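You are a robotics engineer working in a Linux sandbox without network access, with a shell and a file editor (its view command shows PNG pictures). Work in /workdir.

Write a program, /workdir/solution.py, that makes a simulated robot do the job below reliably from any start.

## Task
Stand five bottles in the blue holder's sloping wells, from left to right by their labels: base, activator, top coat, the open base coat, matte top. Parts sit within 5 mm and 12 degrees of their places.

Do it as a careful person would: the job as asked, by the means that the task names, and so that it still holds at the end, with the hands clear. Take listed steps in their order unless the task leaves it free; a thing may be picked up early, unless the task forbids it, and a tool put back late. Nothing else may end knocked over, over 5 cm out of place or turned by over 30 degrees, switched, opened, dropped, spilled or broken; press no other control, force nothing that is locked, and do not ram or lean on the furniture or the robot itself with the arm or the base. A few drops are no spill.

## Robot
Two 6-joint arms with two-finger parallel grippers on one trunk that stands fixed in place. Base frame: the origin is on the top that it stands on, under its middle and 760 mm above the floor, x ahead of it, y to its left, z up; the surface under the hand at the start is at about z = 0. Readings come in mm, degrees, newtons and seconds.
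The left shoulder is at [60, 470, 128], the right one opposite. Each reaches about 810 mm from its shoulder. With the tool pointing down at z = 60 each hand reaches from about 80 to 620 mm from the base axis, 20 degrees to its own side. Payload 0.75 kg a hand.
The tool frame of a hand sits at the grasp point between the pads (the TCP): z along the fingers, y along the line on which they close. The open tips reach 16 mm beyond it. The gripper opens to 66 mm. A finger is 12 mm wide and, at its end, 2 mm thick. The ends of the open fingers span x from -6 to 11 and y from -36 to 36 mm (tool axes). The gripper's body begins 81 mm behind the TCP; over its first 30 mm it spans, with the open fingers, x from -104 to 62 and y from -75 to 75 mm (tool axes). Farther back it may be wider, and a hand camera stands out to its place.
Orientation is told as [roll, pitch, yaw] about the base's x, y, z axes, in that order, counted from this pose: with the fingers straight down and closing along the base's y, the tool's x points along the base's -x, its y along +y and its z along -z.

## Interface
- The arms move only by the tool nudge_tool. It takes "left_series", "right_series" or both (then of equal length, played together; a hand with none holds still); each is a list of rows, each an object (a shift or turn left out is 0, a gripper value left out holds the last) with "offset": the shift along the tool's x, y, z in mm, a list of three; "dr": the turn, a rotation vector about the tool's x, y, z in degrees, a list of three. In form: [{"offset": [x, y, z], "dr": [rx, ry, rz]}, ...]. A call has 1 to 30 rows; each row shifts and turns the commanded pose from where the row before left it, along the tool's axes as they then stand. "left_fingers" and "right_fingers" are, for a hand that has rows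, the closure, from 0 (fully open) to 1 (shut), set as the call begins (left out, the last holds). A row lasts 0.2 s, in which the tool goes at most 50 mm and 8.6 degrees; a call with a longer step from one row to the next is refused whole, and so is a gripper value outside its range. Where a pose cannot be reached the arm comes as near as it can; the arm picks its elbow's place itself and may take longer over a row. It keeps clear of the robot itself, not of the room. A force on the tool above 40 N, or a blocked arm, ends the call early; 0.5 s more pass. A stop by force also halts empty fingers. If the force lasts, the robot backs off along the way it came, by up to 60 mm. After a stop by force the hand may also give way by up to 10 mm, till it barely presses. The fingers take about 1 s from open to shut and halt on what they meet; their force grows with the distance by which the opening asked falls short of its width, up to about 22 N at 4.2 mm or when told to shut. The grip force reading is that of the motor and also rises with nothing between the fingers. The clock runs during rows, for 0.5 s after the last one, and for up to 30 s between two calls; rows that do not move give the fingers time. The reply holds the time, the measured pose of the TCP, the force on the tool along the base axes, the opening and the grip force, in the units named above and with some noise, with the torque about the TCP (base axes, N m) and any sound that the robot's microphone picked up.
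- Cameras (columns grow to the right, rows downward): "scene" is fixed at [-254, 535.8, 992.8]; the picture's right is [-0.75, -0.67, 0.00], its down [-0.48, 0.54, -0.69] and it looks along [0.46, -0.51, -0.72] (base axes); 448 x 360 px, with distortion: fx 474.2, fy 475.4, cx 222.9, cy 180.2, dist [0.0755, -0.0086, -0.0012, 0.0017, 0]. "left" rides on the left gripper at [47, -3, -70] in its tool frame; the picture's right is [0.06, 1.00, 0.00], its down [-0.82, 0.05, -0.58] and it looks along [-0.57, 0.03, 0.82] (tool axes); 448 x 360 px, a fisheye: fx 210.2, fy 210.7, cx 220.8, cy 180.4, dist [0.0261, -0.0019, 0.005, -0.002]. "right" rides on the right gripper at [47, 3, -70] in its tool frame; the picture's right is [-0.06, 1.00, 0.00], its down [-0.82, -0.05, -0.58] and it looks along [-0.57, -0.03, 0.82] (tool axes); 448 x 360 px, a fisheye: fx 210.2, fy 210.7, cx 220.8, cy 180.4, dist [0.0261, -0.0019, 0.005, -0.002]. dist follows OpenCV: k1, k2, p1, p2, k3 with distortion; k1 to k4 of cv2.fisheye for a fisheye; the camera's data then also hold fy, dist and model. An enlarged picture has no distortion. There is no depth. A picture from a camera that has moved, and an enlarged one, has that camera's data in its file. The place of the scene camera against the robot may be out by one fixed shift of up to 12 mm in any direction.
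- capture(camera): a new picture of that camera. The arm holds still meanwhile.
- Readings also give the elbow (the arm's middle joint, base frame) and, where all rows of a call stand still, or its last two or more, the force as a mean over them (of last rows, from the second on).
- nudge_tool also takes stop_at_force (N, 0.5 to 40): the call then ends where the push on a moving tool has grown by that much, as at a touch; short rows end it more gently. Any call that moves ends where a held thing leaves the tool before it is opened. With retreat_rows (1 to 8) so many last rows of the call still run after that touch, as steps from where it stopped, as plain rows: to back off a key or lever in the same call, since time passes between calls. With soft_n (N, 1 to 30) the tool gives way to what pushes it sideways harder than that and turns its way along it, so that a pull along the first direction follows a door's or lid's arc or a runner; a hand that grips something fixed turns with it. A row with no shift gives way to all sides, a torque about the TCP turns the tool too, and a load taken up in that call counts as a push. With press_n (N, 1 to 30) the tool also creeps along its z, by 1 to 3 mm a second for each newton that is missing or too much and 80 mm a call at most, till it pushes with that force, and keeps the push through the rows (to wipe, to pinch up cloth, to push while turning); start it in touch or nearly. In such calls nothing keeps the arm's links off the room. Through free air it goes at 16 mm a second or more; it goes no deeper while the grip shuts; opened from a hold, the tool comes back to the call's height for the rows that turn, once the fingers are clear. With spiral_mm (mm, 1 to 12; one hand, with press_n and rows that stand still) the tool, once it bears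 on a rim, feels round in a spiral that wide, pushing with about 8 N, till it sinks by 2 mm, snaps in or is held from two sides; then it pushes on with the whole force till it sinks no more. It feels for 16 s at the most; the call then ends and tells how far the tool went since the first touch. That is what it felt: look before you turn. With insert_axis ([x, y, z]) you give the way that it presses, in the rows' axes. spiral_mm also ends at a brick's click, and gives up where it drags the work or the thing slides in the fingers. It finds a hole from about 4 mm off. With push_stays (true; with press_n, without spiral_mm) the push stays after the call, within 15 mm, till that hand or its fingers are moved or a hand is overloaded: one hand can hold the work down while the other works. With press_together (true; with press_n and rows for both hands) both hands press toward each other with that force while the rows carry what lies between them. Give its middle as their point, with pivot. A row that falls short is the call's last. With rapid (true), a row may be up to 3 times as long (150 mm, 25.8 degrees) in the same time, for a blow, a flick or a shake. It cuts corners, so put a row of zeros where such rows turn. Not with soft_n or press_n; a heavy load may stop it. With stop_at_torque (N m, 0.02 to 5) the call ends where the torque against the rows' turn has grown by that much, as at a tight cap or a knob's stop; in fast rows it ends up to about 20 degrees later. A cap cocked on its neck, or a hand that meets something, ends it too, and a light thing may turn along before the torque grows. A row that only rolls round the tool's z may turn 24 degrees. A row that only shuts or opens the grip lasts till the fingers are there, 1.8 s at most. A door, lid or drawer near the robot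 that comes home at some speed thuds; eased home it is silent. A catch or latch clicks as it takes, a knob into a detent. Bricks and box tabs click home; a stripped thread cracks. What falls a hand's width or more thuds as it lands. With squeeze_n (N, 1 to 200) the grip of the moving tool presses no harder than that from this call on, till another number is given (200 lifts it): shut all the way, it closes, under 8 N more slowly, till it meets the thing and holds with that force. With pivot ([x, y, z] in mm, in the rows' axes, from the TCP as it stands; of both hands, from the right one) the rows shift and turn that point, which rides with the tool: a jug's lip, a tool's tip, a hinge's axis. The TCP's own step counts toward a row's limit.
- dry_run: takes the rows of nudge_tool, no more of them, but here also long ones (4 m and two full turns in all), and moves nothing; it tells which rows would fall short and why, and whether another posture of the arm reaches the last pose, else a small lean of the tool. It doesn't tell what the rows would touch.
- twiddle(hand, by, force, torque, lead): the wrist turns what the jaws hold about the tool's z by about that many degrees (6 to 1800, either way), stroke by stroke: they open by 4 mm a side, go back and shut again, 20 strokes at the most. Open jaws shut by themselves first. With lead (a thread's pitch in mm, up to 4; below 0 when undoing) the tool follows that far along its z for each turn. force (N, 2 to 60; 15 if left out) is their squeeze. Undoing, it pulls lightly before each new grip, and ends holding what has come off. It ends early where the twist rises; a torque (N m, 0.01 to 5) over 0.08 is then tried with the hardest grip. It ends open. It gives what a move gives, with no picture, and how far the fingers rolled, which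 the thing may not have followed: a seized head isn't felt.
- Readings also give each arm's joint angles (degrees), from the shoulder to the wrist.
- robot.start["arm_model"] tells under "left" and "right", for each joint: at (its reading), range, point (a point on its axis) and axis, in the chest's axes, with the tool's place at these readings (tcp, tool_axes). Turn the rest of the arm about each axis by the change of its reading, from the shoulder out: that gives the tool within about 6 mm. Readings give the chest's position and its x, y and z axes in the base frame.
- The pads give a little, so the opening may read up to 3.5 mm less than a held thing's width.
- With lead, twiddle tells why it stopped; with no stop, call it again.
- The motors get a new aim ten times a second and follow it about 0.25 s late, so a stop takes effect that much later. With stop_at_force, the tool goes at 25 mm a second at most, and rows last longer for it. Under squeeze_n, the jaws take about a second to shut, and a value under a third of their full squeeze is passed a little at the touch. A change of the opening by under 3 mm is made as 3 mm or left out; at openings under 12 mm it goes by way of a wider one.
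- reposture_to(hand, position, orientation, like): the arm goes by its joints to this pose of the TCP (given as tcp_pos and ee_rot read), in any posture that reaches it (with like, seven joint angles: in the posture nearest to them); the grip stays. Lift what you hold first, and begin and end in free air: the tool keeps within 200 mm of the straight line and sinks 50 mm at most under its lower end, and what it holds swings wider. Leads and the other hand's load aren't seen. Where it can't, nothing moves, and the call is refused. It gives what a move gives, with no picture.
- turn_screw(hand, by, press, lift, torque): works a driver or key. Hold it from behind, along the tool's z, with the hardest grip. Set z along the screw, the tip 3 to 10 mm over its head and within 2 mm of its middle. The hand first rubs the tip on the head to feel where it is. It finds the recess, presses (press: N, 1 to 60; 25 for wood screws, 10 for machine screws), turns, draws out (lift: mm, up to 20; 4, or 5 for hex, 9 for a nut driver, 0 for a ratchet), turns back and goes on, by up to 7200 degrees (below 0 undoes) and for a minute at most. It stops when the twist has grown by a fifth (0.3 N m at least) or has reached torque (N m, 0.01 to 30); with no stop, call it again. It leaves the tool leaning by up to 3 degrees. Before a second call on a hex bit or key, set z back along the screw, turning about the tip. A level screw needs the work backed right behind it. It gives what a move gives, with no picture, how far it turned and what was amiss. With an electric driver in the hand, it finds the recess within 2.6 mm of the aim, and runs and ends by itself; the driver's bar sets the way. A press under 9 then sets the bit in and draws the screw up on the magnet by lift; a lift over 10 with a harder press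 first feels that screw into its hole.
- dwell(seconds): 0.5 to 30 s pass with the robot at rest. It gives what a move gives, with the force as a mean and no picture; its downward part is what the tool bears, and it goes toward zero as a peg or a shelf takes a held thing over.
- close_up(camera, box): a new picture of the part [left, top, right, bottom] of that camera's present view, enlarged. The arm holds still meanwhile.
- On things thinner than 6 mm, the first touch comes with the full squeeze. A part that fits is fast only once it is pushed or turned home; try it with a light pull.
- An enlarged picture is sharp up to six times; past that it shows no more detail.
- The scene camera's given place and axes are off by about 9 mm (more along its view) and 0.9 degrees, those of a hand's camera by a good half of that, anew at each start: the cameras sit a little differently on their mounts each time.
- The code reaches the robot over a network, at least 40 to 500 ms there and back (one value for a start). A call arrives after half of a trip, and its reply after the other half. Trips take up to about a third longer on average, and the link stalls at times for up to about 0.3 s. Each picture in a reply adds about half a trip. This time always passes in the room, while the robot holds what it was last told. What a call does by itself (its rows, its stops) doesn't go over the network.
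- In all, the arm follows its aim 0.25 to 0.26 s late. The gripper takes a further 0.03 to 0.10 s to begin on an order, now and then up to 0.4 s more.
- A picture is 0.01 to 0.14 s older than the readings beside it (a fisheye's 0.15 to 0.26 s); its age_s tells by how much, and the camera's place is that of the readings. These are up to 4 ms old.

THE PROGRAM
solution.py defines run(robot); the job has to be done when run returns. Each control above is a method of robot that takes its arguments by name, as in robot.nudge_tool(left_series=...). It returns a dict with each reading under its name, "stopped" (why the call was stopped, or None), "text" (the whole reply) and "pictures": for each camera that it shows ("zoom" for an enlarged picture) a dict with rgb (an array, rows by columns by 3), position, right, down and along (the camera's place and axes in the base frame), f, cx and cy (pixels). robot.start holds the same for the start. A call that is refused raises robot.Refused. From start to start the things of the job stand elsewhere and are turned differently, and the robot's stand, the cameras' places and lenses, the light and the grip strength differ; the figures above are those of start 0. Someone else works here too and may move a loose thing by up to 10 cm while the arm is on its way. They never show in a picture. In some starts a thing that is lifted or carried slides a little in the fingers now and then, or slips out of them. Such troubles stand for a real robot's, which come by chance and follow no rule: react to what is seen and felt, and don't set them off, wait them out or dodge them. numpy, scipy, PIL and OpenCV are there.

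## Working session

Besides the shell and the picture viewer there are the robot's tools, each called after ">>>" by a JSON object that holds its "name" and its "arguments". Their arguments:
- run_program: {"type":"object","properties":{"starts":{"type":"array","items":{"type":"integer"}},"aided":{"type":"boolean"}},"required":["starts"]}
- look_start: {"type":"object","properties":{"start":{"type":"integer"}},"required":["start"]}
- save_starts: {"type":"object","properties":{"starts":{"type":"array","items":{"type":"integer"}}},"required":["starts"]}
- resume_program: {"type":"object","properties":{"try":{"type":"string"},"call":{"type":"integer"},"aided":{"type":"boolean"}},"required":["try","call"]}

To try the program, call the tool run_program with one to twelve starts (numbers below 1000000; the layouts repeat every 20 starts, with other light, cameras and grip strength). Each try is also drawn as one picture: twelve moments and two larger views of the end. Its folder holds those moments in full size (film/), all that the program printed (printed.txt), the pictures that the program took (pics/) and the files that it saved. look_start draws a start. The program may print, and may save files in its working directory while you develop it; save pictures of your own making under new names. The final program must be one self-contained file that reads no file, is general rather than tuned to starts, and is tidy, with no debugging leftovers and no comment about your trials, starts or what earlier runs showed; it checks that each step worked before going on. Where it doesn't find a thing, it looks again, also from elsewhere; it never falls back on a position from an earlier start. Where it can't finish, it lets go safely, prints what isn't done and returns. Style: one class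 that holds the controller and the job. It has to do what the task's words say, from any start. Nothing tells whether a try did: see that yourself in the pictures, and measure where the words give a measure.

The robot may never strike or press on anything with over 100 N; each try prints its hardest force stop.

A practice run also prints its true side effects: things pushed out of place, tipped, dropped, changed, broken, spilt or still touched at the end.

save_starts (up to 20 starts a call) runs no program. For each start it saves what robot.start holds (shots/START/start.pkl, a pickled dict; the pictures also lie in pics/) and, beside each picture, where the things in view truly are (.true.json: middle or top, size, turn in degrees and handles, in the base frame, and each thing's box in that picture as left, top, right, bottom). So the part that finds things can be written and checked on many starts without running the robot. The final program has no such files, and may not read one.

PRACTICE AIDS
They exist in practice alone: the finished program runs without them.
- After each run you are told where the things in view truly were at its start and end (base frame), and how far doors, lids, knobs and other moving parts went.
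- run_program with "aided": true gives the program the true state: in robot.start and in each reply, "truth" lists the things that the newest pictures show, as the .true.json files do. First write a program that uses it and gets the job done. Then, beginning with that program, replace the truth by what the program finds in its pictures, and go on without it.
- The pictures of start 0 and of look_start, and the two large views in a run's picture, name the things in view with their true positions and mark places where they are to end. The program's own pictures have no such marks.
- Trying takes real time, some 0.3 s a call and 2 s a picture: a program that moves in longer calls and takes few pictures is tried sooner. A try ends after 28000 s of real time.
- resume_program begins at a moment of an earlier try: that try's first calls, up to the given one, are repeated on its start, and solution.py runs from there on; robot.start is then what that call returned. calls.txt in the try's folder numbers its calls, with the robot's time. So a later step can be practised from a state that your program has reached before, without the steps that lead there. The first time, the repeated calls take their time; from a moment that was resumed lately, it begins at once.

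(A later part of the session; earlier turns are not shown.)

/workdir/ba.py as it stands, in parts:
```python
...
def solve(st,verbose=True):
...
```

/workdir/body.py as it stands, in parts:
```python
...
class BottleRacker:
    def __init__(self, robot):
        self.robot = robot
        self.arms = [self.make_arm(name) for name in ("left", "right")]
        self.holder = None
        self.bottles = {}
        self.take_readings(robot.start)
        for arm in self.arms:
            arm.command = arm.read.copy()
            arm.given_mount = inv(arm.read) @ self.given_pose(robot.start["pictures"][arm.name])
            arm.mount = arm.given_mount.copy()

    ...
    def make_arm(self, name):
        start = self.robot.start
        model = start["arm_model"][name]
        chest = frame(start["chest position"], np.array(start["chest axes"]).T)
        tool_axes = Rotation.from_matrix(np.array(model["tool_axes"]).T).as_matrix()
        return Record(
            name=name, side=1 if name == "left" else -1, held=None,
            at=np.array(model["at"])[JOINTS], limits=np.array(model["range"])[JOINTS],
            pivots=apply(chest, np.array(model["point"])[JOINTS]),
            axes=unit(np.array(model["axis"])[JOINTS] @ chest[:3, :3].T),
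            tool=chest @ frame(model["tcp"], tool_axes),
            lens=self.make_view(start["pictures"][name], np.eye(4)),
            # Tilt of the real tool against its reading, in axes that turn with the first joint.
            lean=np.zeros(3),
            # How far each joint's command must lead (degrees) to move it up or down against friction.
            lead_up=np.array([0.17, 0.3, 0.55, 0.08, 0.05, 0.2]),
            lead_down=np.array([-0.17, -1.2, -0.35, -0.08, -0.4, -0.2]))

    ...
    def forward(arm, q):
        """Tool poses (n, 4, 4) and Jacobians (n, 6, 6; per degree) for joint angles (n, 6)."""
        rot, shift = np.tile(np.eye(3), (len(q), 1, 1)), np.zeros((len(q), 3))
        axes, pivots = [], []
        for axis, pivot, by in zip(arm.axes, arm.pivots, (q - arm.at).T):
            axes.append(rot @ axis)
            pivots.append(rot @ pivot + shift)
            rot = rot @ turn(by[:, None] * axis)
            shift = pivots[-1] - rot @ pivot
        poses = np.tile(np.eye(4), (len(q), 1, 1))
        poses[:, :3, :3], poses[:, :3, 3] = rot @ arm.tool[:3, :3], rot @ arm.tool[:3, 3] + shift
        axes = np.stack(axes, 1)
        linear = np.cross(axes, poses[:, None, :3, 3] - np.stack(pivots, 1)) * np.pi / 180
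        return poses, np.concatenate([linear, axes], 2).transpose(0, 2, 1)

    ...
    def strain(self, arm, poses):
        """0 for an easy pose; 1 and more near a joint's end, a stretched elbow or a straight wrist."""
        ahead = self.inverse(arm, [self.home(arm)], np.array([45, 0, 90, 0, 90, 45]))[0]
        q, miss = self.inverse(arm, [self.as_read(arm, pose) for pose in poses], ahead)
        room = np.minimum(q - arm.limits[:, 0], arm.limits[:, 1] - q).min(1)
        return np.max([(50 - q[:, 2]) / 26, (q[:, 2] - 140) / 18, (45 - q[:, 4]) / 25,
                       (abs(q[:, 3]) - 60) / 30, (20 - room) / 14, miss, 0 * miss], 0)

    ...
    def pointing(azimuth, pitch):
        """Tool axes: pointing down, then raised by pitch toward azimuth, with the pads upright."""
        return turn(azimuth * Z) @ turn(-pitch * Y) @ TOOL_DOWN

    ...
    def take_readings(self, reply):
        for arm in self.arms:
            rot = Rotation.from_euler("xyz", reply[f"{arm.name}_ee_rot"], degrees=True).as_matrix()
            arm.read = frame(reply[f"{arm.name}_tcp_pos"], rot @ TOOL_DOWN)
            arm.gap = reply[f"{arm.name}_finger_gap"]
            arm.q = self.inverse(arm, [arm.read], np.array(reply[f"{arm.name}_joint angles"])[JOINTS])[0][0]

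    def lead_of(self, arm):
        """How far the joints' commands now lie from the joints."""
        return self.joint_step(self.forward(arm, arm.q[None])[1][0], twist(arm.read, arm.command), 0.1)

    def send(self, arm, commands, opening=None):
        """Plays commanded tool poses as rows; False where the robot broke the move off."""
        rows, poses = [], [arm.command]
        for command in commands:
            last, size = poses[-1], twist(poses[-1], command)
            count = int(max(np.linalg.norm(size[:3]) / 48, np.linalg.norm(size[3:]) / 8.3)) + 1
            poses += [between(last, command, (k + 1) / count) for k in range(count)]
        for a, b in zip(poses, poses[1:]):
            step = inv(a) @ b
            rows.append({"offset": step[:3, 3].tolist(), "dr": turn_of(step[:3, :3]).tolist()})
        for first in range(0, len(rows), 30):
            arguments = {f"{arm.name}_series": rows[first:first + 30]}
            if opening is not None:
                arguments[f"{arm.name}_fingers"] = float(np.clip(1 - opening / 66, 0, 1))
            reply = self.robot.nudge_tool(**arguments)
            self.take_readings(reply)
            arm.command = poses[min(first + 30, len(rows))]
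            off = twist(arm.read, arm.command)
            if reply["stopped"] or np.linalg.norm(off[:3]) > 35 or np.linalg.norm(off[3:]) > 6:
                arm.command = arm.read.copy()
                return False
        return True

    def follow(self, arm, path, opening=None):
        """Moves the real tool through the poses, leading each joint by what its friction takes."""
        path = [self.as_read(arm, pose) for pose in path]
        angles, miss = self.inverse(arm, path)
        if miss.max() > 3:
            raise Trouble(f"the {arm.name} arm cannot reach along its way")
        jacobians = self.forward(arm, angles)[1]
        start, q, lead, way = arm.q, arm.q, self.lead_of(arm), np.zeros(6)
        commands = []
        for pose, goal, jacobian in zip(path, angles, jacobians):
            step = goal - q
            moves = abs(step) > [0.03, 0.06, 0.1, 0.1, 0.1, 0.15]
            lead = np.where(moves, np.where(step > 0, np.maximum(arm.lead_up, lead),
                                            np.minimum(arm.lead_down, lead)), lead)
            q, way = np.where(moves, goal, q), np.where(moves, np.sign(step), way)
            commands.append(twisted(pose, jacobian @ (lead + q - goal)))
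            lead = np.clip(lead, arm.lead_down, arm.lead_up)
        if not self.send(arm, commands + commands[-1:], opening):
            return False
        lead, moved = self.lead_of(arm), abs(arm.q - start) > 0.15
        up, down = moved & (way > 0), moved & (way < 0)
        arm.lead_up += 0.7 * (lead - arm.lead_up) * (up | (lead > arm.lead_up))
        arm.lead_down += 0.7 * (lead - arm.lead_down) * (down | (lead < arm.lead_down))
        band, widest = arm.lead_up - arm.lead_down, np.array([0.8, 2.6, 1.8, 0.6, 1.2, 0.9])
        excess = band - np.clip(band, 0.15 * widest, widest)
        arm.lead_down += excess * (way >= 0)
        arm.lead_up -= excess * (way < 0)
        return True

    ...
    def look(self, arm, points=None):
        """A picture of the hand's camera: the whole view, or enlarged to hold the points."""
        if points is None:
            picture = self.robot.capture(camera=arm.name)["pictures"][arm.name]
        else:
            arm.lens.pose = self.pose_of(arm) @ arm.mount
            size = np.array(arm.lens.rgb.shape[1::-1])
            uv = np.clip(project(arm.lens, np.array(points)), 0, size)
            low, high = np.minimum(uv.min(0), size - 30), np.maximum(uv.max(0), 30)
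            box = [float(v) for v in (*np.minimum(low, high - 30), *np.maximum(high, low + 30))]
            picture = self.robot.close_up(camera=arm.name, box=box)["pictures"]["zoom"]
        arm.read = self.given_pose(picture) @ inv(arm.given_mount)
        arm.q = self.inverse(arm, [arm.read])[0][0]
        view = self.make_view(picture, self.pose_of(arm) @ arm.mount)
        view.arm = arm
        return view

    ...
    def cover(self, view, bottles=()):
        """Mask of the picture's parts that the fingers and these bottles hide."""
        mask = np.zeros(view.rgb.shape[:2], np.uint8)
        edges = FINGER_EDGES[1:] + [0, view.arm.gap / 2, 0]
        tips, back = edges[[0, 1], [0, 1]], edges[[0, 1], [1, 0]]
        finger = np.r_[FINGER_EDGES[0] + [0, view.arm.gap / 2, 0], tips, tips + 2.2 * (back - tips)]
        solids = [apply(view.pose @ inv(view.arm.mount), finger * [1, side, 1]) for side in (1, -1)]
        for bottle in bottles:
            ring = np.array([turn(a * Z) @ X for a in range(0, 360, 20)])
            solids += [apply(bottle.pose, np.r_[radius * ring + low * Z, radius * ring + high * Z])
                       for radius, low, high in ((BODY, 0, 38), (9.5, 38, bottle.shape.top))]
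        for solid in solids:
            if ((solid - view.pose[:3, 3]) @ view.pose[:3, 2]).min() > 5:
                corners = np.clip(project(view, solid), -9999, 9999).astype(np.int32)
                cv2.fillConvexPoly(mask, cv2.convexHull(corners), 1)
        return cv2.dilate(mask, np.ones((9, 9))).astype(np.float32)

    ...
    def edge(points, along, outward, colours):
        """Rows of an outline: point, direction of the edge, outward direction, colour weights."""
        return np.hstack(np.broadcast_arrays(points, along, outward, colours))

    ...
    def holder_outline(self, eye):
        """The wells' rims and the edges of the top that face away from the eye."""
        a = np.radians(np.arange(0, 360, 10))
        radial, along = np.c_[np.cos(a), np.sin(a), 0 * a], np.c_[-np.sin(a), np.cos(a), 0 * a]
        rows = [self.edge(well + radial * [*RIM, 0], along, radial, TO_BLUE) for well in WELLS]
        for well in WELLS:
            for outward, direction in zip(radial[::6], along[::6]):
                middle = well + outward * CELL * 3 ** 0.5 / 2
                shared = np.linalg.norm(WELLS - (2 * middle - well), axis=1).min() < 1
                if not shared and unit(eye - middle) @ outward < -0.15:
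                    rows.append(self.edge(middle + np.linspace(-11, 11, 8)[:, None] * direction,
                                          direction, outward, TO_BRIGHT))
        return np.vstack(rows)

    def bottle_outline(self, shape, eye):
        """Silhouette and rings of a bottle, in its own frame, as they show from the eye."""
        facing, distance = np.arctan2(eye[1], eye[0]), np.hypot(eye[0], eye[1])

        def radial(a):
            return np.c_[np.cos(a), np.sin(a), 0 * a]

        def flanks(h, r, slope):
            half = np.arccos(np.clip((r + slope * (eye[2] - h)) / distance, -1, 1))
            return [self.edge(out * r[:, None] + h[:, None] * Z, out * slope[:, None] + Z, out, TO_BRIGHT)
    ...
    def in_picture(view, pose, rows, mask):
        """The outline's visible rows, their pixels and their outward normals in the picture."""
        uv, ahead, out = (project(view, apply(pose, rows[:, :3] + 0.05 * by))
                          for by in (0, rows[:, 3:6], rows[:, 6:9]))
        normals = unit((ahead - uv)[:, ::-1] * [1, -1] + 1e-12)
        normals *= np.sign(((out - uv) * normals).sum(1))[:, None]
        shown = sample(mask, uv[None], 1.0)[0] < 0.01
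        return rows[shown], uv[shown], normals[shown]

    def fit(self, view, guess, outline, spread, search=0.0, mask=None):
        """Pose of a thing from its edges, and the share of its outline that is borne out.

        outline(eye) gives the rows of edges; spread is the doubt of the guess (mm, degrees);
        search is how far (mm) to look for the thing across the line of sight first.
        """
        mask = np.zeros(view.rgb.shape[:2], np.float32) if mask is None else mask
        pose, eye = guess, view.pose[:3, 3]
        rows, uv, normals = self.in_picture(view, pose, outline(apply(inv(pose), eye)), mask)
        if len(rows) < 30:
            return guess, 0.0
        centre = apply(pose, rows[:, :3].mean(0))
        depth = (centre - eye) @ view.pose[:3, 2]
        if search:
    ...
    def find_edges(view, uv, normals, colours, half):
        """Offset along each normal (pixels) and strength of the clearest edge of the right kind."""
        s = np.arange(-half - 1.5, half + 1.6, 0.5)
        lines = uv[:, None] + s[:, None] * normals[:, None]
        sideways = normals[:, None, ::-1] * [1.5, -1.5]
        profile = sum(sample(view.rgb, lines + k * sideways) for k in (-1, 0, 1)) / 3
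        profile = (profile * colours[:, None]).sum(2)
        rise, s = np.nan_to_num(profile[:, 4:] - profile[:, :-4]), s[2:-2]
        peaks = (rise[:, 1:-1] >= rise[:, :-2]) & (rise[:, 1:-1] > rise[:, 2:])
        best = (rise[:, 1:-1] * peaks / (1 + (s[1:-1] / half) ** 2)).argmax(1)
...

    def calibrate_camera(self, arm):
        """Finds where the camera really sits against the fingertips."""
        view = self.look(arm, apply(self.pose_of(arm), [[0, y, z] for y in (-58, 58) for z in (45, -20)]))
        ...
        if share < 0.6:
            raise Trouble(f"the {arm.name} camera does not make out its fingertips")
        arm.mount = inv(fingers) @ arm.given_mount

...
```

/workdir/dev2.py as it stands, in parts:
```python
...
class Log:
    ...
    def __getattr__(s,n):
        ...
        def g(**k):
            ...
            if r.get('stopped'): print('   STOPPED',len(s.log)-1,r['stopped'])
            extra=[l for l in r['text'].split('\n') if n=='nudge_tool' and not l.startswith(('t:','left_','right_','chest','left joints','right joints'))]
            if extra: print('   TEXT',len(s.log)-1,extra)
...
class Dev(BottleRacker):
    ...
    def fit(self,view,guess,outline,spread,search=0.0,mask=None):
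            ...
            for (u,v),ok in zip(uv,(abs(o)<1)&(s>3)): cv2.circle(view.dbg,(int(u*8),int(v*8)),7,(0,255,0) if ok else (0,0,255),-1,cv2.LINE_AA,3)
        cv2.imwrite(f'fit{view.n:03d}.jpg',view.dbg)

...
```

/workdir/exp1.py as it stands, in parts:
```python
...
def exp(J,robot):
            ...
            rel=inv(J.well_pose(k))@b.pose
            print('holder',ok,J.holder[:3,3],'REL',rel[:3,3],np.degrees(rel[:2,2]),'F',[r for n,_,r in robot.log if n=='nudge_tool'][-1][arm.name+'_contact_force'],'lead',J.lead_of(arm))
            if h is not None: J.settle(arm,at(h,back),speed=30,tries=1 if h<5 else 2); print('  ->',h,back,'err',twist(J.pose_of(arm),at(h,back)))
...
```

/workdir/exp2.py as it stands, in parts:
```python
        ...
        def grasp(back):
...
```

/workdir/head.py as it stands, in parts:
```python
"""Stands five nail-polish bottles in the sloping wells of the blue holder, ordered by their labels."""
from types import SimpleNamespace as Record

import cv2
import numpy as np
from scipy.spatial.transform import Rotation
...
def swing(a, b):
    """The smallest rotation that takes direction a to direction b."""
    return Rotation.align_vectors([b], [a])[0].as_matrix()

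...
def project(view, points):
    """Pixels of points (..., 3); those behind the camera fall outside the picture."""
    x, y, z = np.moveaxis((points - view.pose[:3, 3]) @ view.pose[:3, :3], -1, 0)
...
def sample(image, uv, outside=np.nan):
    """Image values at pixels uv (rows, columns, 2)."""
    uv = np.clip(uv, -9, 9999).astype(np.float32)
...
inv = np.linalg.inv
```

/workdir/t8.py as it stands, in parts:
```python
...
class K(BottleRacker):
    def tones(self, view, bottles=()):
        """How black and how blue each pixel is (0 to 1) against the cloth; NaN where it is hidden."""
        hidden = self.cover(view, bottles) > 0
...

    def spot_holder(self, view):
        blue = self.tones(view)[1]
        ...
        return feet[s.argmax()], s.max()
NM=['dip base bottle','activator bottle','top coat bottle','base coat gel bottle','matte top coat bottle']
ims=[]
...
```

View /workdir/v/a.png

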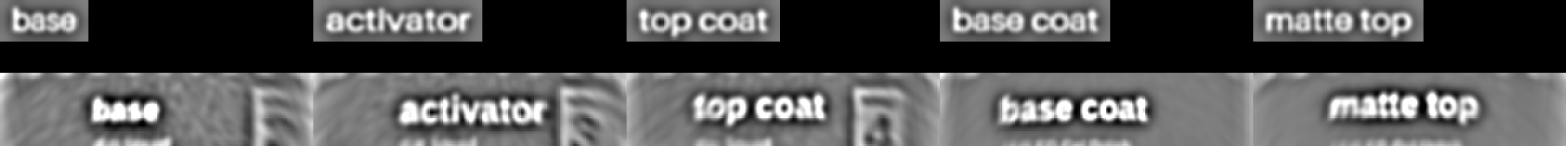

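```bash
cd /workdir && cp body.py body_old.py && cp head.py head_old.py && cat > main.py <<'E'
"""Stands five nail-polish bottles in the sloping wells of the blue holder, ordered by their labels.

The hand cameras find the holder and the bottles, read the labels, and guide every grasp and every
insertion by the outlines that they see. Lengths are in mm, angles in degrees, poses are 4 x 4.
"""
from types import SimpleNamespace as Record

import cv2
import numpy as np
from numpy.linalg import inv, norm
from PIL import Image, ImageDraw, ImageFont
from scipy.spatial.transform import Rotation

X, Y, Z = np.eye(3)
TOOL_DOWN = np.diag([-1.0, 1.0, -1.0])
JOINTS = [0, 1, 3, 4, 5, 6]
EASY_POSTURE = np.array([50.0, 0, 90, 0, 90, 0])

# The holder: five hexagonal cells in a zigzag. Its frame lies in the middle of its top, with
# y toward the leftmost well and x the way that the wells lean.
CELL, HOLDER_TOP, RIM = 27.5, 30.0, (17.7, 18.65)
WELLS = np.array([[(-1) ** (k + 1) * CELL * 3 ** 0.5 / 4, (2 - k) * 1.5 * CELL, 0.0] for k in range(5)])
WELL_SLOPE, WELL_DEPTH = 25.0, 20.5

# The bottles. A bottle's frame lies in its foot, with z along it and its label facing -x.
# waist: the cap's least radius, its height and its flare; grip: the height at which it is taken.
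BODY = 14.3
PALE = Record(name="pale", top=76.3, band=31.0, waist=(7.4, 58.1, 1.23), grip=53.0, width=(11, 21))
DARK = Record(name="dark", top=75.0, band=31.6, waist=(7.5, 54.7, 1.67), grip=53.0, width=(11, 21))
OPEN = Record(name="open", top=52.5, band=31.6, waist=None, grip=49.0, width=(7, 16))
SHAPES = PALE, DARK, OPEN

# The labels from left to right: the bottle's shape, the printed word's width and height, and
# the angle from the word's field to the label's middle.
LABELS = {
    "base": Record(shape=PALE, size=(8.4, 2.65), aside=19),
    "activator": Record(shape=PALE, size=(18.8, 3.05), aside=19),
    "top coat": Record(shape=PALE, size=(16.7, 2.85), aside=19),
    "base coat": Record(shape=OPEN, size=(18.9, 2.85), aside=12),
    "matte top": Record(shape=DARK, size=(18.9, 2.85), aside=12),
}
PRINT_SCALE = 6  # pixels to the mm in an unrolled label

# Places from which the left hand looks over the table, and the right one in mirror image:
# TCP, azimuth and pitch.
STATIONS = [((175, 130, 175), 0, 20), ((300, 130, 200), -10, 25), ((220, 290, 210), 5, 15),
            ((190, 230, 210), -60, 15), ((350, 270, 200), -75, 15), ((250, 0, 200), -20, 20)]
LOW_THINGS, TALL_THINGS = 40.0, 85.0  # heights of the table's clutter and of bottles

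# Outline of a fingertip as its camera sees it: pairs of points (x, y from the pad, z) in tool axes.
FINGER_EDGES = np.array([[[4.9, 0.0, 16.2], [-4.9, -0.1, 15.9]],
                         [[-4.9, -0.1, 15.9], [-15.4, 3.0, -14.1]],
                         [[11.2, 15.4, -14.1], [5.0, 1.9, 15.9]]])
# The camera and the gripper's body: middle and half size of their boxes in tool axes.
HAND_BOXES = np.array([[[45, 0, -72], [18, 20, 17]], [[-21, 0, -111], [83, 75, 30]]], float)
CORNERS = np.array([[x, y, z] for x in (-1, 1) for y in (-1, 1) for z in (-1, 1)])
HAND_CORNERS = np.vstack([middle + half * CORNERS for middle, half in HAND_BOXES])

# Colour weights whose value rises across each kind of edge, going outward.
TO_BRIGHT, FROM_ORANGE, TO_BLUE = np.array([[1 / 3, 1 / 3, 1 / 3], [-0.7, 0, 0.7], [0, 0.5, 1.2]])


def unit(v):
    return v / norm(v, axis=-1, keepdims=True)


def turn(vector):
    """Rotation matrix of a rotation vector."""
    return Rotation.from_rotvec(vector, degrees=True).as_matrix()


def turn_of(matrix):
    """Rotation vector of a rotation matrix."""
    return Rotation.from_matrix(matrix).as_rotvec(degrees=True)


def swing(a, b):
    """The smallest rotation that takes direction a to direction b."""
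    return Rotation.align_vectors([b], [a])[0].as_matrix()


def angle(a, b):
    return np.degrees(np.arccos(np.clip(unit(a) @ unit(b), -1, 1)))


def azimuth_of(v):
    return np.degrees(np.arctan2(v[1], v[0]))


def heading(azimuth):
    """Level unit vectors toward the azimuths."""
    a = np.radians(azimuth)
    return np.stack([np.cos(a), np.sin(a), 0 * a], -1)


def wrapped(degrees):
    return (degrees + 180) % 360 - 180


def frame(p=(0, 0, 0), rot=np.eye(3)):
    pose = np.eye(4)
    pose[:3, :3], pose[:3, 3] = rot, p
    return pose


def shifted(pose, by):
    return frame(pose[:3, 3] + by, pose[:3, :3])


def apply(pose, points):
    return np.asarray(points, float) @ pose[:3, :3].T + pose[:3, 3]


def twist(a, b):
    """Shift and turn from pose a to pose b, in base axes."""
    return np.r_[b[:3, 3] - a[:3, 3], turn_of(b[:3, :3] @ a[:3, :3].T)]


def twisted(pose, by):
    return frame(pose[:3, 3] + by[:3], turn(by[3:]) @ pose[:3, :3])


def distance(a, b):
    return norm(a[:3, 3] - b[:3, 3])


def around(centre, radius):
    return centre + radius * np.r_[np.eye(3), -np.eye(3)]


def pointing(azimuth, pitch):
    """Tool axes: pointing down, then raised by pitch toward azimuth, with the pads upright."""
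    return turn(azimuth * Z) @ turn(-pitch * Y) @ TOOL_DOWN


def project(view, points):
    """Pixels of points (..., 3); those behind the camera fall outside the picture."""
    x, y, z = np.moveaxis((points - view.pose[:3, 3]) @ view.pose[:3, :3], -1, 0)
    if view.dist is None:
        scale = 1 / np.maximum(z, 1e-3)
    else:
        r = np.maximum(np.hypot(x, y), 1e-9)
        theta = np.minimum(np.arctan2(r, z), 1.5)
        scale = theta * np.polyval([*view.dist[::-1], 1], theta ** 2) / r
    return np.stack([view.cx + view.fx * x * scale, view.cy + view.fy * y * scale], -1)


def sample(image, uv, outside=np.nan):
    """Image values at pixels uv (rows, columns, 2)."""
    uv = np.clip(uv, -9, 9999).astype(np.float32)
    return cv2.remap(image, uv[..., 0], uv[..., 1], cv2.INTER_LINEAR, borderValue=(outside,) * 4)


def blur(image, sigma):
    return cv2.GaussianBlur(image, (0, 0), sigma)


class BottleRacker:
    """Controls both arms and does the job. A step that does not work out raises RuntimeError."""

    def __init__(self, robot):
        self.robot = robot
        self.arms = [self.make_arm(name) for name in ("left", "right")]
        self.words = {label: self.print_word(label) for label in LABELS}
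        self.holder = None
        self.bottles = []
        self.mishap = False
        self.take_readings(robot.start)
        for arm in self.arms:
            arm.command = arm.read.copy()
            arm.given_mount = inv(arm.read) @ self.given_pose(robot.start["pictures"][arm.name])
            arm.mount = arm.given_mount.copy()

    # ------------------------------------------------------------------ kinematics

    def make_arm(self, name):
        start, side = self.robot.start, 1 if name == "left" else -1
        model = start["arm_model"][name]
        chest = frame(start["chest position"], np.array(start["chest axes"]).T)
        tool_axes = Rotation.from_matrix(np.array(model["tool_axes"]).T).as_matrix()
        return Record(
            name=name, side=side, park=frame([240, 370 * side, 210], TOOL_DOWN),
            at=np.array(model["at"])[JOINTS], limits=np.array(model["range"])[JOINTS],
            pivots=apply(chest, np.array(model["point"])[JOINTS]),
            axes=unit(np.array(model["axis"])[JOINTS] @ chest[:3, :3].T),
            tool=chest @ frame(model["tcp"], tool_axes),
            lens=self.make_view(start["pictures"][name], np.eye(4)),
            # The bottle that the hand carries, and that bottle's pose in tool axes.
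            load=None, hold=None,
            # Tilt of the real tool against its reading, in axes that turn with the first joint.
            lean=np.zeros(3),
            # How far each joint's command must lead to move it up or down against friction.
            lead_up=np.array([0.17, 0.3, 0.55, 0.08, 0.05, 0.2]),
            lead_down=np.array([-0.17, -1.2, -0.35, -0.08, -0.4, -0.2]))

    @staticmethod
    def forward(arm, q):
        """Tool poses (n, 4, 4) and Jacobians (n, 6, 6; per degree) for joint angles (n, 6)."""
        rot, shift = np.tile(np.eye(3), (len(q), 1, 1)), np.zeros((len(q), 3))
        axes, pivots = [], []
        for axis, pivot, by in zip(arm.axes, arm.pivots, (q - arm.at).T):
            axes.append(rot @ axis)
            pivots.append(rot @ pivot + shift)
            rot = rot @ turn(by[:, None] * axis)
            shift = pivots[-1] - rot @ pivot
        poses = np.tile(np.eye(4), (len(q), 1, 1))
        poses[:, :3, :3], poses[:, :3, 3] = rot @ arm.tool[:3, :3], rot @ arm.tool[:3, 3] + shift
        axes = np.stack(axes, 1)
        linear = np.cross(axes, poses[:, None, :3, 3] - np.stack(pivots, 1)) * np.pi / 180
        return poses, np.concatenate([linear, axes], 2).transpose(0, 2, 1)

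    @staticmethod
    def joint_step(jacobians, twists, damping):
        weight = np.array([1, 1, 1, 3.5, 3.5, 3.5])
        j = jacobians * weight[:, None]
        jt = np.swapaxes(j, -1, -2)
        return np.linalg.solve(jt @ j + damping ** 2 * np.eye(6), jt @ (twists * weight)[..., None])[..., 0]

    def inverse(self, arm, poses, seed=EASY_POSTURE):
        """Joint angles for tool poses, and how far each pose is missed."""
        poses = np.array(poses)
        q = np.zeros((len(poses), 6)) + seed
        for _ in range(40):
            now, jacobians = self.forward(arm, q)
            error = np.c_[poses[:, :3, 3] - now[:, :3, 3],
                          turn_of(poses[:, :3, :3] @ now[:, :3, :3].transpose(0, 2, 1))]
            miss = norm(error * [1, 1, 1, 3.5, 3.5, 3.5], axis=1)
            if miss.max() < 0.02:
                break
            step = self.joint_step(jacobians, error, 0.15)
            step *= np.minimum(1, 15 / (abs(step).max(1, keepdims=True) + 1e-9))
            q = np.clip(q + step, *arm.limits.T)
        return q, miss

    def strain(self, arm, poses):
        """0 for an easy pose; 1 and more near a joint's end, a stretched elbow or a straight wrist."""
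        q, miss = self.inverse(arm, [self.as_read(arm, pose) for pose in poses])
        room = np.minimum(q - arm.limits[:, 0], arm.limits[:, 1] - q).min(1)
        return np.max([(50 - q[:, 2]) / 26, (q[:, 2] - 140) / 18, (45 - q[:, 4]) / 25,
                       (abs(q[:, 3]) - 60) / 30, (20 - room) / 14, miss], 0)

    @staticmethod
    def lean_at(arm, pose):
        return turn(turn(azimuth_of(pose[:3, 3] - arm.pivots[0]) * Z) @ arm.lean)

    def as_read(self, arm, real):
        return frame(real[:3, 3], self.lean_at(arm, real).T @ real[:3, :3])

    def pose_of(self, arm):
        return frame(arm.read[:3, 3], self.lean_at(arm, arm.read) @ arm.read[:3, :3])

    # ------------------------------------------------------------------ room for the hand

    def balls(self, but=None):
        """Middles and radii of balls that fill the known bottles."""
        rows = [[*apply(bottle.pose, h * Z), radius] for bottle in self.bottles if bottle is not but
                for h, radius in ((12, 15), (26, 14.5), (45, 9), (57, 9), (68, 10))
                if h < (bottle.shape or DARK).top]
        rows = np.array(rows or [[0, 0, -999, 0]])
        return rows[:, :3], rows[:, 3]

    def clearance(self, pose, opening, but=None):
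        """Room between the hand and the bottles, but for the one that it handles."""
        middles, radii = self.balls(but)
        points = apply(inv(pose), middles)
        x, y, back = points[:, 0], points[:, 1], 16 - points[:, 2]
        fingers = np.max([-back, (abs(y) - opening / 2 - 2 - 0.45 * back) / 1.1,
                          (x - 5 - 0.2 * back) / 1.02, (-x - 5 - 0.35 * back) / 1.06], 0)
        boxes = norm(np.maximum(abs(points - HAND_BOXES[:, :1]) - HAND_BOXES[:, 1:], 0), axis=2).min(0)
        return (np.minimum(fingers, boxes) - radii).min()

    def load_clearance(self, arm, pose):
        middles, radii = self.balls(arm.load)
        own = apply(pose @ arm.hold, np.outer([-5, 10, 25, 45], Z))
        return (norm(own[:, None] - middles, axis=2) - radii - BODY).min()

    @staticmethod
    def lowest(arm, pose):
        """Height of the lowest point of the hand and its load."""
        heights = [*apply(pose, HAND_CORNERS)[:, 2], apply(pose, 18 * Z)[2]]
        if arm.load:
            bottle = pose @ arm.hold
            heights.append(bottle[2, 3] - BODY * norm(bottle[:2, 2]))
        return min(heights)

    def cost(self, arm, stages, opening, but):
        """How awkward each option is; an option is a list of poses. Infinite where it cannot be done."""
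        poses = [pose for stage in stages for pose in stage]
        strain = self.strain(arm, poses)
        room = np.array([self.clearance(pose, opening, but) for pose in poses])
        height = np.array([apply(pose, HAND_CORNERS)[:, 2].min() for pose in poses])
        cost = (1.5 * strain ** 2 + (np.maximum(20 - room, 0) / 10) ** 2
                + np.maximum(LOW_THINGS + 10 - height, 0) / 15)
        cost[(strain > 0.9) | (room < 1) | (height < 15)] = np.inf
        return cost.reshape(len(stages), -1).max(1)

    # ------------------------------------------------------------------ motion

    def take_readings(self, reply):
        for arm in self.arms:
            rot = Rotation.from_euler("xyz", reply[f"{arm.name}_ee_rot"], degrees=True).as_matrix()
            arm.gap = reply[f"{arm.name}_finger_gap"]
            arm.q = np.array(reply[f"{arm.name}_joint angles"])[JOINTS]
            self.note_pose(arm, frame(reply[f"{arm.name}_tcp_pos"], rot @ TOOL_DOWN))

    def note_pose(self, arm, read):
        arm.read = read
        arm.q = self.inverse(arm, [read], arm.q)[0][0]
        if arm.load:
            arm.load.pose = self.pose_of(arm) @ arm.hold

    def lead_of(self, arm):
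        """How far the joints' commands now lie from the joints."""
        return self.joint_step(self.forward(arm, arm.q[None])[1][0], twist(arm.read, arm.command), 0.1)

    @staticmethod
    def rows_through(poses):
        steps = [inv(a) @ b for a, b in zip(poses, poses[1:])]
        return [{"offset": step[:3, 3].tolist(), "dr": turn_of(step[:3, :3]).tolist()} for step in steps]

    def send(self, arm, commands, opening=None):
        """Plays commanded tool poses as rows."""
        poses = [arm.command]
        for command in commands:
            last, size = poses[-1], twist(poses[-1], command)
            count = int(max(norm(size[:3]) / 48, norm(size[3:]) / 8.3)) + 1
            poses += [twisted(last, size * (k + 1) / count) for k in range(count)]
        for first in range(0, len(poses) - 1, 30):
            part = poses[first:first + 31]
            arguments = {f"{arm.name}_series": self.rows_through(part)}
            if opening is not None:
                arguments[f"{arm.name}_fingers"] = float(np.clip(1 - opening / 66, 0, 1))
            reply = self.robot.nudge_tool(**arguments)
            self.take_readings(reply)
            arm.command = part[-1]
            off = twist(arm.read, arm.command)
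            if reply["stopped"] or norm(off[:3]) > 35 or norm(off[3:]) > 6:
                arm.command = arm.read.copy()
                raise RuntimeError(f"the {arm.name} arm was stopped: {reply['stopped'] or 'it fell short'}")

    def follow(self, arm, path, opening=None):
        """Moves the real tool through the poses, leading each joint by what its friction takes."""
        path = [self.as_read(arm, pose) for pose in path]
        angles, miss = self.inverse(arm, path)
        if miss.max() > 3:
            raise RuntimeError(f"the {arm.name} arm cannot reach along its way")
        start, q, lead, way = arm.q, arm.q, self.lead_of(arm), np.zeros(6)
        commands = []
        for pose, goal, jacobian in zip(path, angles, self.forward(arm, angles)[1]):
            step = goal - q
            moves = abs(step) > [0.03, 0.06, 0.1, 0.1, 0.1, 0.15]
            lead = np.where(moves, np.where(step > 0, np.maximum(arm.lead_up, lead),
                                            np.minimum(arm.lead_down, lead)), lead)
            q, way = np.where(moves, goal, q), np.where(moves, np.sign(step), way)
            commands.append(twisted(pose, jacobian @ (lead + q - goal)))
            lead = np.clip(lead, arm.lead_down, arm.lead_up)
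        self.send(arm, commands + commands[-1:], opening)
        self.learn_friction(arm, way * (abs(arm.q - start) > 0.15))

    def learn_friction(self, arm, way):
        """Takes over the leads that a move ended with; way is the joints' last direction, or 0."""
        lead = self.lead_of(arm)
        arm.lead_up += 0.7 * (lead - arm.lead_up) * ((way > 0) | (lead > arm.lead_up))
        arm.lead_down += 0.7 * (lead - arm.lead_down) * ((way < 0) | (lead < arm.lead_down))
        band, widest = arm.lead_up - arm.lead_down, np.array([0.8, 2.6, 1.8, 0.6, 1.2, 0.9])
        excess = band - np.clip(band, 0.15 * widest, widest)
        upward = np.where(way == 0, 2 * lead > arm.lead_up + arm.lead_down, way > 0)
        arm.lead_down += excess * upward
        arm.lead_up -= excess * ~upward

    @staticmethod
    def line(arm, a, b, speed):
        """Poses, one a row, of a gentle straight move that turns the way that the wrist allows."""
        easy = -EASY_POSTURE[0] * arm.side
        yaw = np.diff([wrapped(azimuth_of(pose[:3, 1]) - 90 - easy) for pose in (a, b)])[0]
        rest = twist(a, frame(b[:3, 3], turn(-yaw * Z) @ b[:3, :3]))
        seconds = max(norm(rest[:3]), 4 * np.hypot(yaw, norm(rest[3:]))) / speed
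        shares = (1 - np.cos(np.linspace(0, np.pi, int(seconds * 7.5) + 2)[1:])) / 2
        return [twisted(twisted(a, share * rest), np.r_[0, 0, 0, share * yaw * Z]) for share in shares]

    def glide(self, arm, goal, speed):
        self.follow(arm, self.line(arm, self.pose_of(arm), goal, speed))

    def set_fingers(self, arm, opening):
        """Opens or shuts the fingers while the arm rests without pressing."""
        self.follow(arm, [self.pose_of(arm)] * 6, opening)

    def route(self, arm, goal):
        """The way up, across and down to the goal; a load goes low where no bottle is in its way."""
        start, speed = self.pose_of(arm), 110 if arm.load else 190
        for height in np.array([LOW_THINGS, TALL_THINGS][not arm.load:]) + 18:
            a, b = (shifted(pose, max(height - self.lowest(arm, pose), 0) * Z) for pose in (start, goal))
            across = self.line(arm, a, b, speed)
            if not arm.load or min(min(self.load_clearance(arm, pose), self.clearance(pose, arm.gap, arm.load))
                                   for pose in across) > 22:
                break
        return self.line(arm, start, a, 0.7 * speed) + across + self.line(arm, b, goal, 0.7 * speed)

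    def travel(self, arm, goal, then=(), opening=None):
        """Goes to the goal with the other arm parked. False, with no move, if the arm could not get
        there and on through the poses that are to follow."""
        for other in self.arms:
            if other is not arm and distance(other.read, other.park) > 30:
                self.park(other)
        path = self.route(arm, goal)
        checked = path[::-(len(path) // 20 + 1)][::-1] + list(then)
        if self.strain(arm, checked).max() > 1.15:
            return False
        rows = self.rows_through([arm.command] + [self.as_read(arm, pose) for pose in checked])
        if "would fall short" in self.robot.dry_run(**{f"{arm.name}_series": rows})["text"]:
            return False
        self.follow(arm, path, opening)
        return True

    def park(self, arm):
        self.follow(arm, self.route(arm, arm.park), None if arm.load else 66)

    def visit(self, arm, station):
        place, azimuth, pitch = station
        goal = frame(np.multiply(place, [1, arm.side, 1]), pointing(azimuth * arm.side, pitch))
        return self.travel(arm, goal, opening=None if arm.load else 66)

    def go_and_see(self, point, azimuths, back):
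        """Points an empty hand at the point from about one of the azimuths; gives its arm, or None."""
        options = []
        for arm in self.arms:
            choices = [(azimuth, pitch) for azimuth in azimuths for pitch in (40, 30)]
            poses = [frame(point, pointing(*choice)) @ frame(-back * Z) for choice in choices]
            poses = [shifted(pose, max(TALL_THINGS + 18 - self.lowest(arm, pose), 0) * Z) for pose in poses]
            for (azimuth, pitch), pose, strain in zip(choices, poses, self.strain(arm, poses)):
                if strain < 0.9:
                    options.append((strain + abs(azimuth - azimuths[0]) / 40 + (40 - pitch) / 40
                                    + distance(pose, arm.read) / 900, arm, pose))
        for _, arm, pose in sorted(options, key=lambda option: option[0])[:6]:
            if self.travel(arm, pose, opening=66):
                return arm
        return None

    # ------------------------------------------------------------------ pictures

    @staticmethod
    def given_pose(picture):
        axes = np.c_[picture["right"], picture["down"], picture["along"]]
        return frame(picture["position"], Rotation.from_matrix(axes).as_matrix())

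    @staticmethod
    def make_view(picture, pose):
        return Record(pose=pose, fx=picture["f"], fy=picture.get("fy", picture["f"]), cx=picture["cx"],
                      cy=picture["cy"], dist=picture["dist"] if picture.get("model") == "fisheye" else None,
                      rgb=blur(picture["rgb"].astype(np.float32), 0.7))

    def look(self, arm, points=None):
        """A picture of the hand's camera: the whole view, or enlarged to hold the points."""
        if points is None:
            picture = self.robot.capture(camera=arm.name)["pictures"][arm.name]
        else:
            arm.lens.pose = self.pose_of(arm) @ arm.mount
            size = np.array(arm.lens.rgb.shape[1::-1])
            uv = np.clip(project(arm.lens, np.array(points)), 0, size)
            low, high = np.minimum(uv.min(0), size - 30), np.maximum(uv.max(0), 30)
            box = [float(v) for v in (*np.minimum(low, high - 30), *np.maximum(high, low + 30))]
            picture = self.robot.close_up(camera=arm.name, box=box)["pictures"]["zoom"]
        self.note_pose(arm, self.given_pose(picture) @ inv(arm.given_mount))
        view = self.make_view(picture, self.pose_of(arm) @ arm.mount)
        view.arm = arm
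        return view

    @staticmethod
    def box_of(pose, shape, margin):
        return np.vstack([around(apply(pose, h * Z), radius + margin)
                          for h, radius in ((8, BODY), (shape.top - 6, 9))])

    @staticmethod
    def cover(view, bottles=(), fingers=True):
        """Mask of the picture's parts that the fingers and these bottles hide."""
        mask, solids = np.zeros(view.rgb.shape[:2], np.uint8), []
        if fingers:
            edges = FINGER_EDGES + [0, view.arm.gap / 2, 0]
            tips, back = edges[[1, 2], [0, 1]], edges[[1, 2], [1, 0]]
            finger = np.vstack([edges[0]] + [tips + share * (back - tips) for share in (0, 1, 2, 2.6)])
            solids += [apply(view.pose @ inv(view.arm.mount), finger * [1, side, 1]) for side in (1, -1)]
        ring = heading(np.arange(0, 360, 20))
        for bottle in bottles:
            solids += [apply(bottle.pose, np.r_[radius * ring + low * Z, radius * ring + high * Z])
                       for radius, low, high in ((BODY, 0, 38), (9.5, 38, (bottle.shape or DARK).top))]
        for solid in solids:
            solid = solid[(solid - view.pose[:3, 3]) @ view.pose[:3, 2] > 5]
            if len(solid) > 2:
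                corners = np.clip(project(view, solid), -9999, 9999).astype(np.int32)
                cv2.fillConvexPoly(mask, cv2.convexHull(corners), 1)
        return cv2.dilate(mask, np.ones((9, 9))).astype(np.float32)

    # ------------------------------------------------------------------ spotting things in a whole view

    def tones(self, view, bottles):
        """How black and how blue each pixel is (0 to 1) against the cloth; NaN where it is hidden."""
        hidden = self.cover(view, bottles) > 0
        rows, columns = np.indices(hidden.shape)
        hidden |= np.hypot(columns - view.cx, rows - view.cy) > 1.08 * view.fx
        rgb = (view.rgb + 4) / np.median(view.rgb[~hidden], 0)
        blue = np.clip((rgb[..., 2] / rgb[..., :2].mean(2) - 1.35) / 0.35, 0, 1) * (rgb[..., 0] < 0.45)
        black = np.clip((0.6 - rgb.max(2)) / 0.22, 0, 1) * (1 - blur(blue, 1.0))
        return [np.where(hidden, np.nan, tone).astype(np.float32) for tone in (black, blue)]

    @staticmethod
    def places_showing(view, tone, height, pitch):
        """Points of the work area, at this height, where the picture has the tone."""
        grid = np.stack(np.meshgrid(np.arange(90, 560, pitch), np.arange(-400, 400, pitch), [height]), -1)
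        return grid[sample(tone, project(view, grid[:, :, 0])) > 0.4, 0]

    def spot_holder(self, view):
        """Rough pose of the holder, where its cells cover the most blue; None if it does not show."""
        blue = self.tones(view, self.bottles)[1]
        places = self.places_showing(view, blur(np.nan_to_num(blue), 8) * 2, HOLDER_TOP, 4)
        points = (WELLS[:, None] + heading(np.arange(30, 390, 60)) * (CELL - 5)).reshape(-1, 3)
        points = np.r_[points, points - 0.8 * HOLDER_TOP * Z]
        best, guess = 0.55, None
        for yaw in range(-75, 76, 5) if len(places) else ():
            seen = sample(blue, project(view, places[:, None] + points @ turn(yaw * Z).T))
            score = np.nan_to_num(seen, nan=0.4).mean(1)
            if score.max() > best:
                best, guess = score.max(), frame(places[score.argmax()], turn(yaw * Z))
        return guess

    @staticmethod
    def likeness(view, black, feet, axis):
        """How well (up to 1) each shape, at each foot, explains the picture's black; one row a shape."""
        toward = view.pose[:3, 3] - feet
        toward = unit(toward - np.outer(toward @ axis, axis))[:, None]
        across = np.cross(axis, toward)

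        def blackness(angles, radius, heights):
            a, h = (grid.reshape(-1, 1) for grid in np.meshgrid(np.radians(angles), heights))
            points = feet[:, None] + radius * (np.cos(a) * toward + np.sin(a) * across) + h * axis
            return np.nan_to_num(sample(black, project(view, points)), nan=0.5).mean(1)

        front = [-55, -28, 0, 28, 55]
        body = blackness(front, 13, [6, 12, 18, 25])
        body -= 0.6 * blackness([-90, 90], 20, [4, 14, 24, 32]) + 0.4 * blackness(front, 20, [-5])
        shoulder = blackness([-75, -40, 0, 40, 75], 12, [35.5])
        cap = blackness([-90, 0, 90], 4, [56, 63, 70])
        cap_alone = cap - blackness([-90, 90], 15, [60, 70])
        return 0.6 * body + 0.2 * np.array([1 - shoulder + cap_alone, shoulder + cap_alone, shoulder + 1 - cap])

    def spot_bottles(self, view, axes, near=None):
        """Rough poses and shapes of what may be bottles with one of these axes, the likeliest first."""
        black = self.tones(view, [bottle for bottle in self.bottles if bottle.seated])[0]
        middles = self.places_showing(view, blur(np.nan_to_num(black), 2) * 2, BODY, 3)
        if near is not None:
            middles = middles[norm(middles[:, :2] - near[:2], axis=1) < 65]
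        if not len(middles):
            return []
        scores = np.array([self.likeness(view, black, middles - BODY * axis, axis) for axis in axes])
        spots = []
        while scores.max() > 0.55 and len(spots) < 14:
            axis, shape, place = np.unravel_index(scores.argmax(), scores.shape)
            pose = frame(middles[place] - BODY * axes[axis], swing(Z, axes[axis]))
            spots.append(Record(pose=pose, shape=SHAPES[shape], score=scores.max()))
            hidden = sample(self.cover(view, spots[-1:], fingers=False), project(view, middles[None]))[0] > 0
            scores[..., hidden | (norm(middles - middles[place], axis=1) < 2 * BODY)] = 0
        return spots

    # ------------------------------------------------------------------ outlines and their fit

    @staticmethod
    def edge(points, along, outward, colours):
        """Rows of an outline: point, direction of the edge, outward direction, colour weights."""
        return np.hstack(np.broadcast_arrays(points, along, outward, colours))

    def finger_outline(self, gap):
        rows = []
        for side in (1, -1):
            for a, b in (FINGER_EDGES + [0, gap / 2, 0]) * [1, side, 1]:
                inside = np.array([0, side * (gap / 2 + 4), 0])
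                outward = np.cross(b - a, a - HAND_BOXES[0, 0])
                rows.append(self.edge(a + np.linspace(0.12, 0.88, 14)[:, None] * (b - a), unit(b - a),
                                      unit(outward) * np.sign(outward @ (a - inside)), TO_BRIGHT))
        return np.vstack(rows)

    def holder_outline(self, eye):
        """The wells' rims and the edges of the top that face away from the eye."""
        radial = heading(np.arange(0, 360, 10))
        along = np.cross(Z, radial)
        rows = [self.edge(well + radial * [*RIM, 0], along, radial, TO_BLUE) for well in WELLS]
        for well in WELLS:
            for outward, direction in zip(radial[::6], along[::6]):
                middle = well + outward * CELL * 3 ** 0.5 / 2
                shared = norm(WELLS - (2 * middle - well), axis=1).min() < 1
                if not shared and unit(eye - middle) @ outward < -0.15:
                    rows.append(self.edge(middle + np.linspace(-11, 11, 8)[:, None] * direction,
                                          direction, outward, TO_BRIGHT))
        return np.vstack(rows)

    def bottle_outline(self, shape, eye):
        """Silhouette and rings of a bottle, in its own frame, as they show from the eye."""
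        facing = azimuth_of(eye)

        def flanks(h, r, slope):
            half = np.degrees(np.arccos(np.clip((r + slope * (eye[2] - h)) / norm(eye[:2]), -1, 1)))
            return [self.edge(out * r[:, None] + h[:, None] * Z, out * slope[:, None] + Z, out, TO_BRIGHT)
                    for out in (heading(facing + half), heading(facing - half))]

        def ring(h, r, colours, outward=None, middle=0):
            out = heading(facing + middle + np.linspace(-65, 65, 22))
            return self.edge(out * r + h * Z, np.cross(Z, out), out if outward is None else outward, colours)

        def cap(h):
            narrowest, level, flare = shape.waist
            return narrowest + flare * ((h - level) / 15) ** 2, 2 * flare * (h - level) / 225

        h = np.linspace(4, 28, 18)
        rows = flanks(h, BODY + 0 * h, 0 * h) + [ring(shape.band, BODY, FROM_ORANGE, Z)]
        if shape.waist:
            h = np.linspace(48, 68, 12)
            rows += flanks(h, *cap(h))
        if shape is PALE:
            rows += [ring(2.0, BODY, TO_BRIGHT, -Z), ring(40.7, cap(40.7)[0], TO_BRIGHT, -Z),
                     ring(shape.top, cap(shape.top)[0] - 0.45, TO_BRIGHT, middle=180)]
        else:
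            a = np.radians(np.linspace(5, 35, 5))
            rows += flanks(32.1 + 3.5 * np.sin(a), BODY - 3.5 + 3.5 * np.cos(a), -np.tan(a))
            rows.append(ring(0.8, BODY - 0.3, TO_BRIGHT, -Z))
        return np.vstack(rows)

    @staticmethod
    def in_picture(view, pose, rows, mask):
        """The outline's visible rows, their pixels and their outward normals in the picture."""
        uv, ahead, out = (project(view, apply(pose, rows[:, :3] + 0.05 * by))
                          for by in (0, rows[:, 3:6], rows[:, 6:9]))
        normals = unit((ahead - uv)[:, ::-1] * [1, -1] + 1e-12)
        normals *= np.sign(((out - uv) * normals).sum(1))[:, None]
        shown = sample(mask, uv[None], 1.0)[0] < 0.01
        return rows[shown], uv[shown], normals[shown]

    @staticmethod
    def find_edges(view, uv, normals, colours, half):
        """Offset along each normal (pixels) and strength of the clearest edge of the right kind."""
        s = np.arange(-half - 1.5, half + 1.6, 0.5)
        lines = uv[:, None] + s[:, None] * normals[:, None]
        sideways = normals[:, None, ::-1] * [1.5, -1.5]
        profile = sum(sample(view.rgb, lines + k * sideways) for k in (-1, 0, 1)) / 3
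        profile = (profile * colours[:, None]).sum(2)
        rise, s = np.nan_to_num(profile[:, 4:] - profile[:, :-4]), s[2:-2]
        peaks = (rise[:, 1:-1] >= rise[:, :-2]) & (rise[:, 1:-1] > rise[:, 2:])
        best = (rise[:, 1:-1] * peaks / (1 + (s[1:-1] / half) ** 2)).argmax(1)
        index = np.arange(len(uv))
        before, peak, after = (rise[index, best + k] for k in range(3))
        fine = np.clip((before - after) / np.minimum(before - 2 * peak + after, -1e-6), -1, 1) / 4
        return s[best + 1] + fine, np.maximum(peak, 0) * peaks[index, best]

    def fit(self, view, guess, outline, spread, search, mask):
        """Pose of a thing from its edges, and the share of its outline that is borne out.

        outline(eye) gives the rows of edges; spread is the doubt of the guess in place and turn;
        search is how far to look for the thing across the line of sight first.
        """
        pose, eye = guess, view.pose[:3, 3]
        rows, uv, normals = self.in_picture(view, pose, outline(apply(inv(pose), eye)), mask)
        if len(rows) < 30:
            return guess, 0.0
        depth = (apply(pose, rows[:, :3].mean(0)) - eye) @ view.pose[:3, 2]
        if search:
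            reach = search * view.fx / depth
            pitch = max(2.0, reach / 30)
            shifts = np.stack(np.meshgrid(*[np.arange(-reach, reach + 1, pitch)] * 2), -1).reshape(-1, 1, 2)
            image = np.log(blur(view.rgb, pitch * 0.6) + 25)
            rise = sum(side * sample(image, uv + shifts + side * 1.5 * pitch * normals) for side in (1, -1))
            score = np.clip(np.nan_to_num((rise * rows[:, 9:]).sum(2)), -0.2, 0.4).sum(1)
            guess = pose = shifted(pose, view.pose[:3, :2] @ shifts[score.argmax(), 0] * depth / view.fx)
        firmness = np.diag(np.repeat(1 / np.array(spread, float), 3) ** 2)
        for half in (10, 8, 6, 4, 3, 2.5, 2.5):
            rows, uv, normals = self.in_picture(view, pose, outline(apply(inv(pose), eye)), mask)
            if len(rows) < 30:
                return guess, 0.0
            offsets, strength = self.find_edges(view, uv, normals, rows[:, 9:], half)
            points = apply(pose, rows[:, :3])
            moves = [np.broadcast_to(axis, points.shape) for axis in np.eye(3)]
            moves += [np.cross(axis, points - pose[:3, 3]) * np.pi / 180 for axis in np.eye(3)]
            jacobian = np.stack([((project(view, points + 0.01 * move) - uv) * normals).sum(1) * 100
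                                 for move in moves], 1)
            step, scale = np.zeros(6), half / 5
            for soften in (3, 2, 1, 1, 1):
                misfit = (offsets - jacobian @ step) / (scale * soften)
                weighted = jacobian.T * np.minimum(strength / 15, 1) / (1 + misfit ** 2) / (2 * scale) ** 2
                step = np.linalg.solve(weighted @ jacobian + firmness,
                                       weighted @ offsets - firmness @ twist(guess, pose))
            pose = twisted(pose, step)
        return pose, np.mean((abs(offsets - jacobian @ step) < 1.0) & (strength > 3))

    def fit_bottle(self, view, shape, guesses, spread, search):
        """The best fit from several guesses; a foot that is down in a well is left out."""
        def fit_from(guess):
            def outline(eye):
                rows = self.bottle_outline(shape, eye)
                points = apply(inv(self.holder) @ guess, rows[:, :3])
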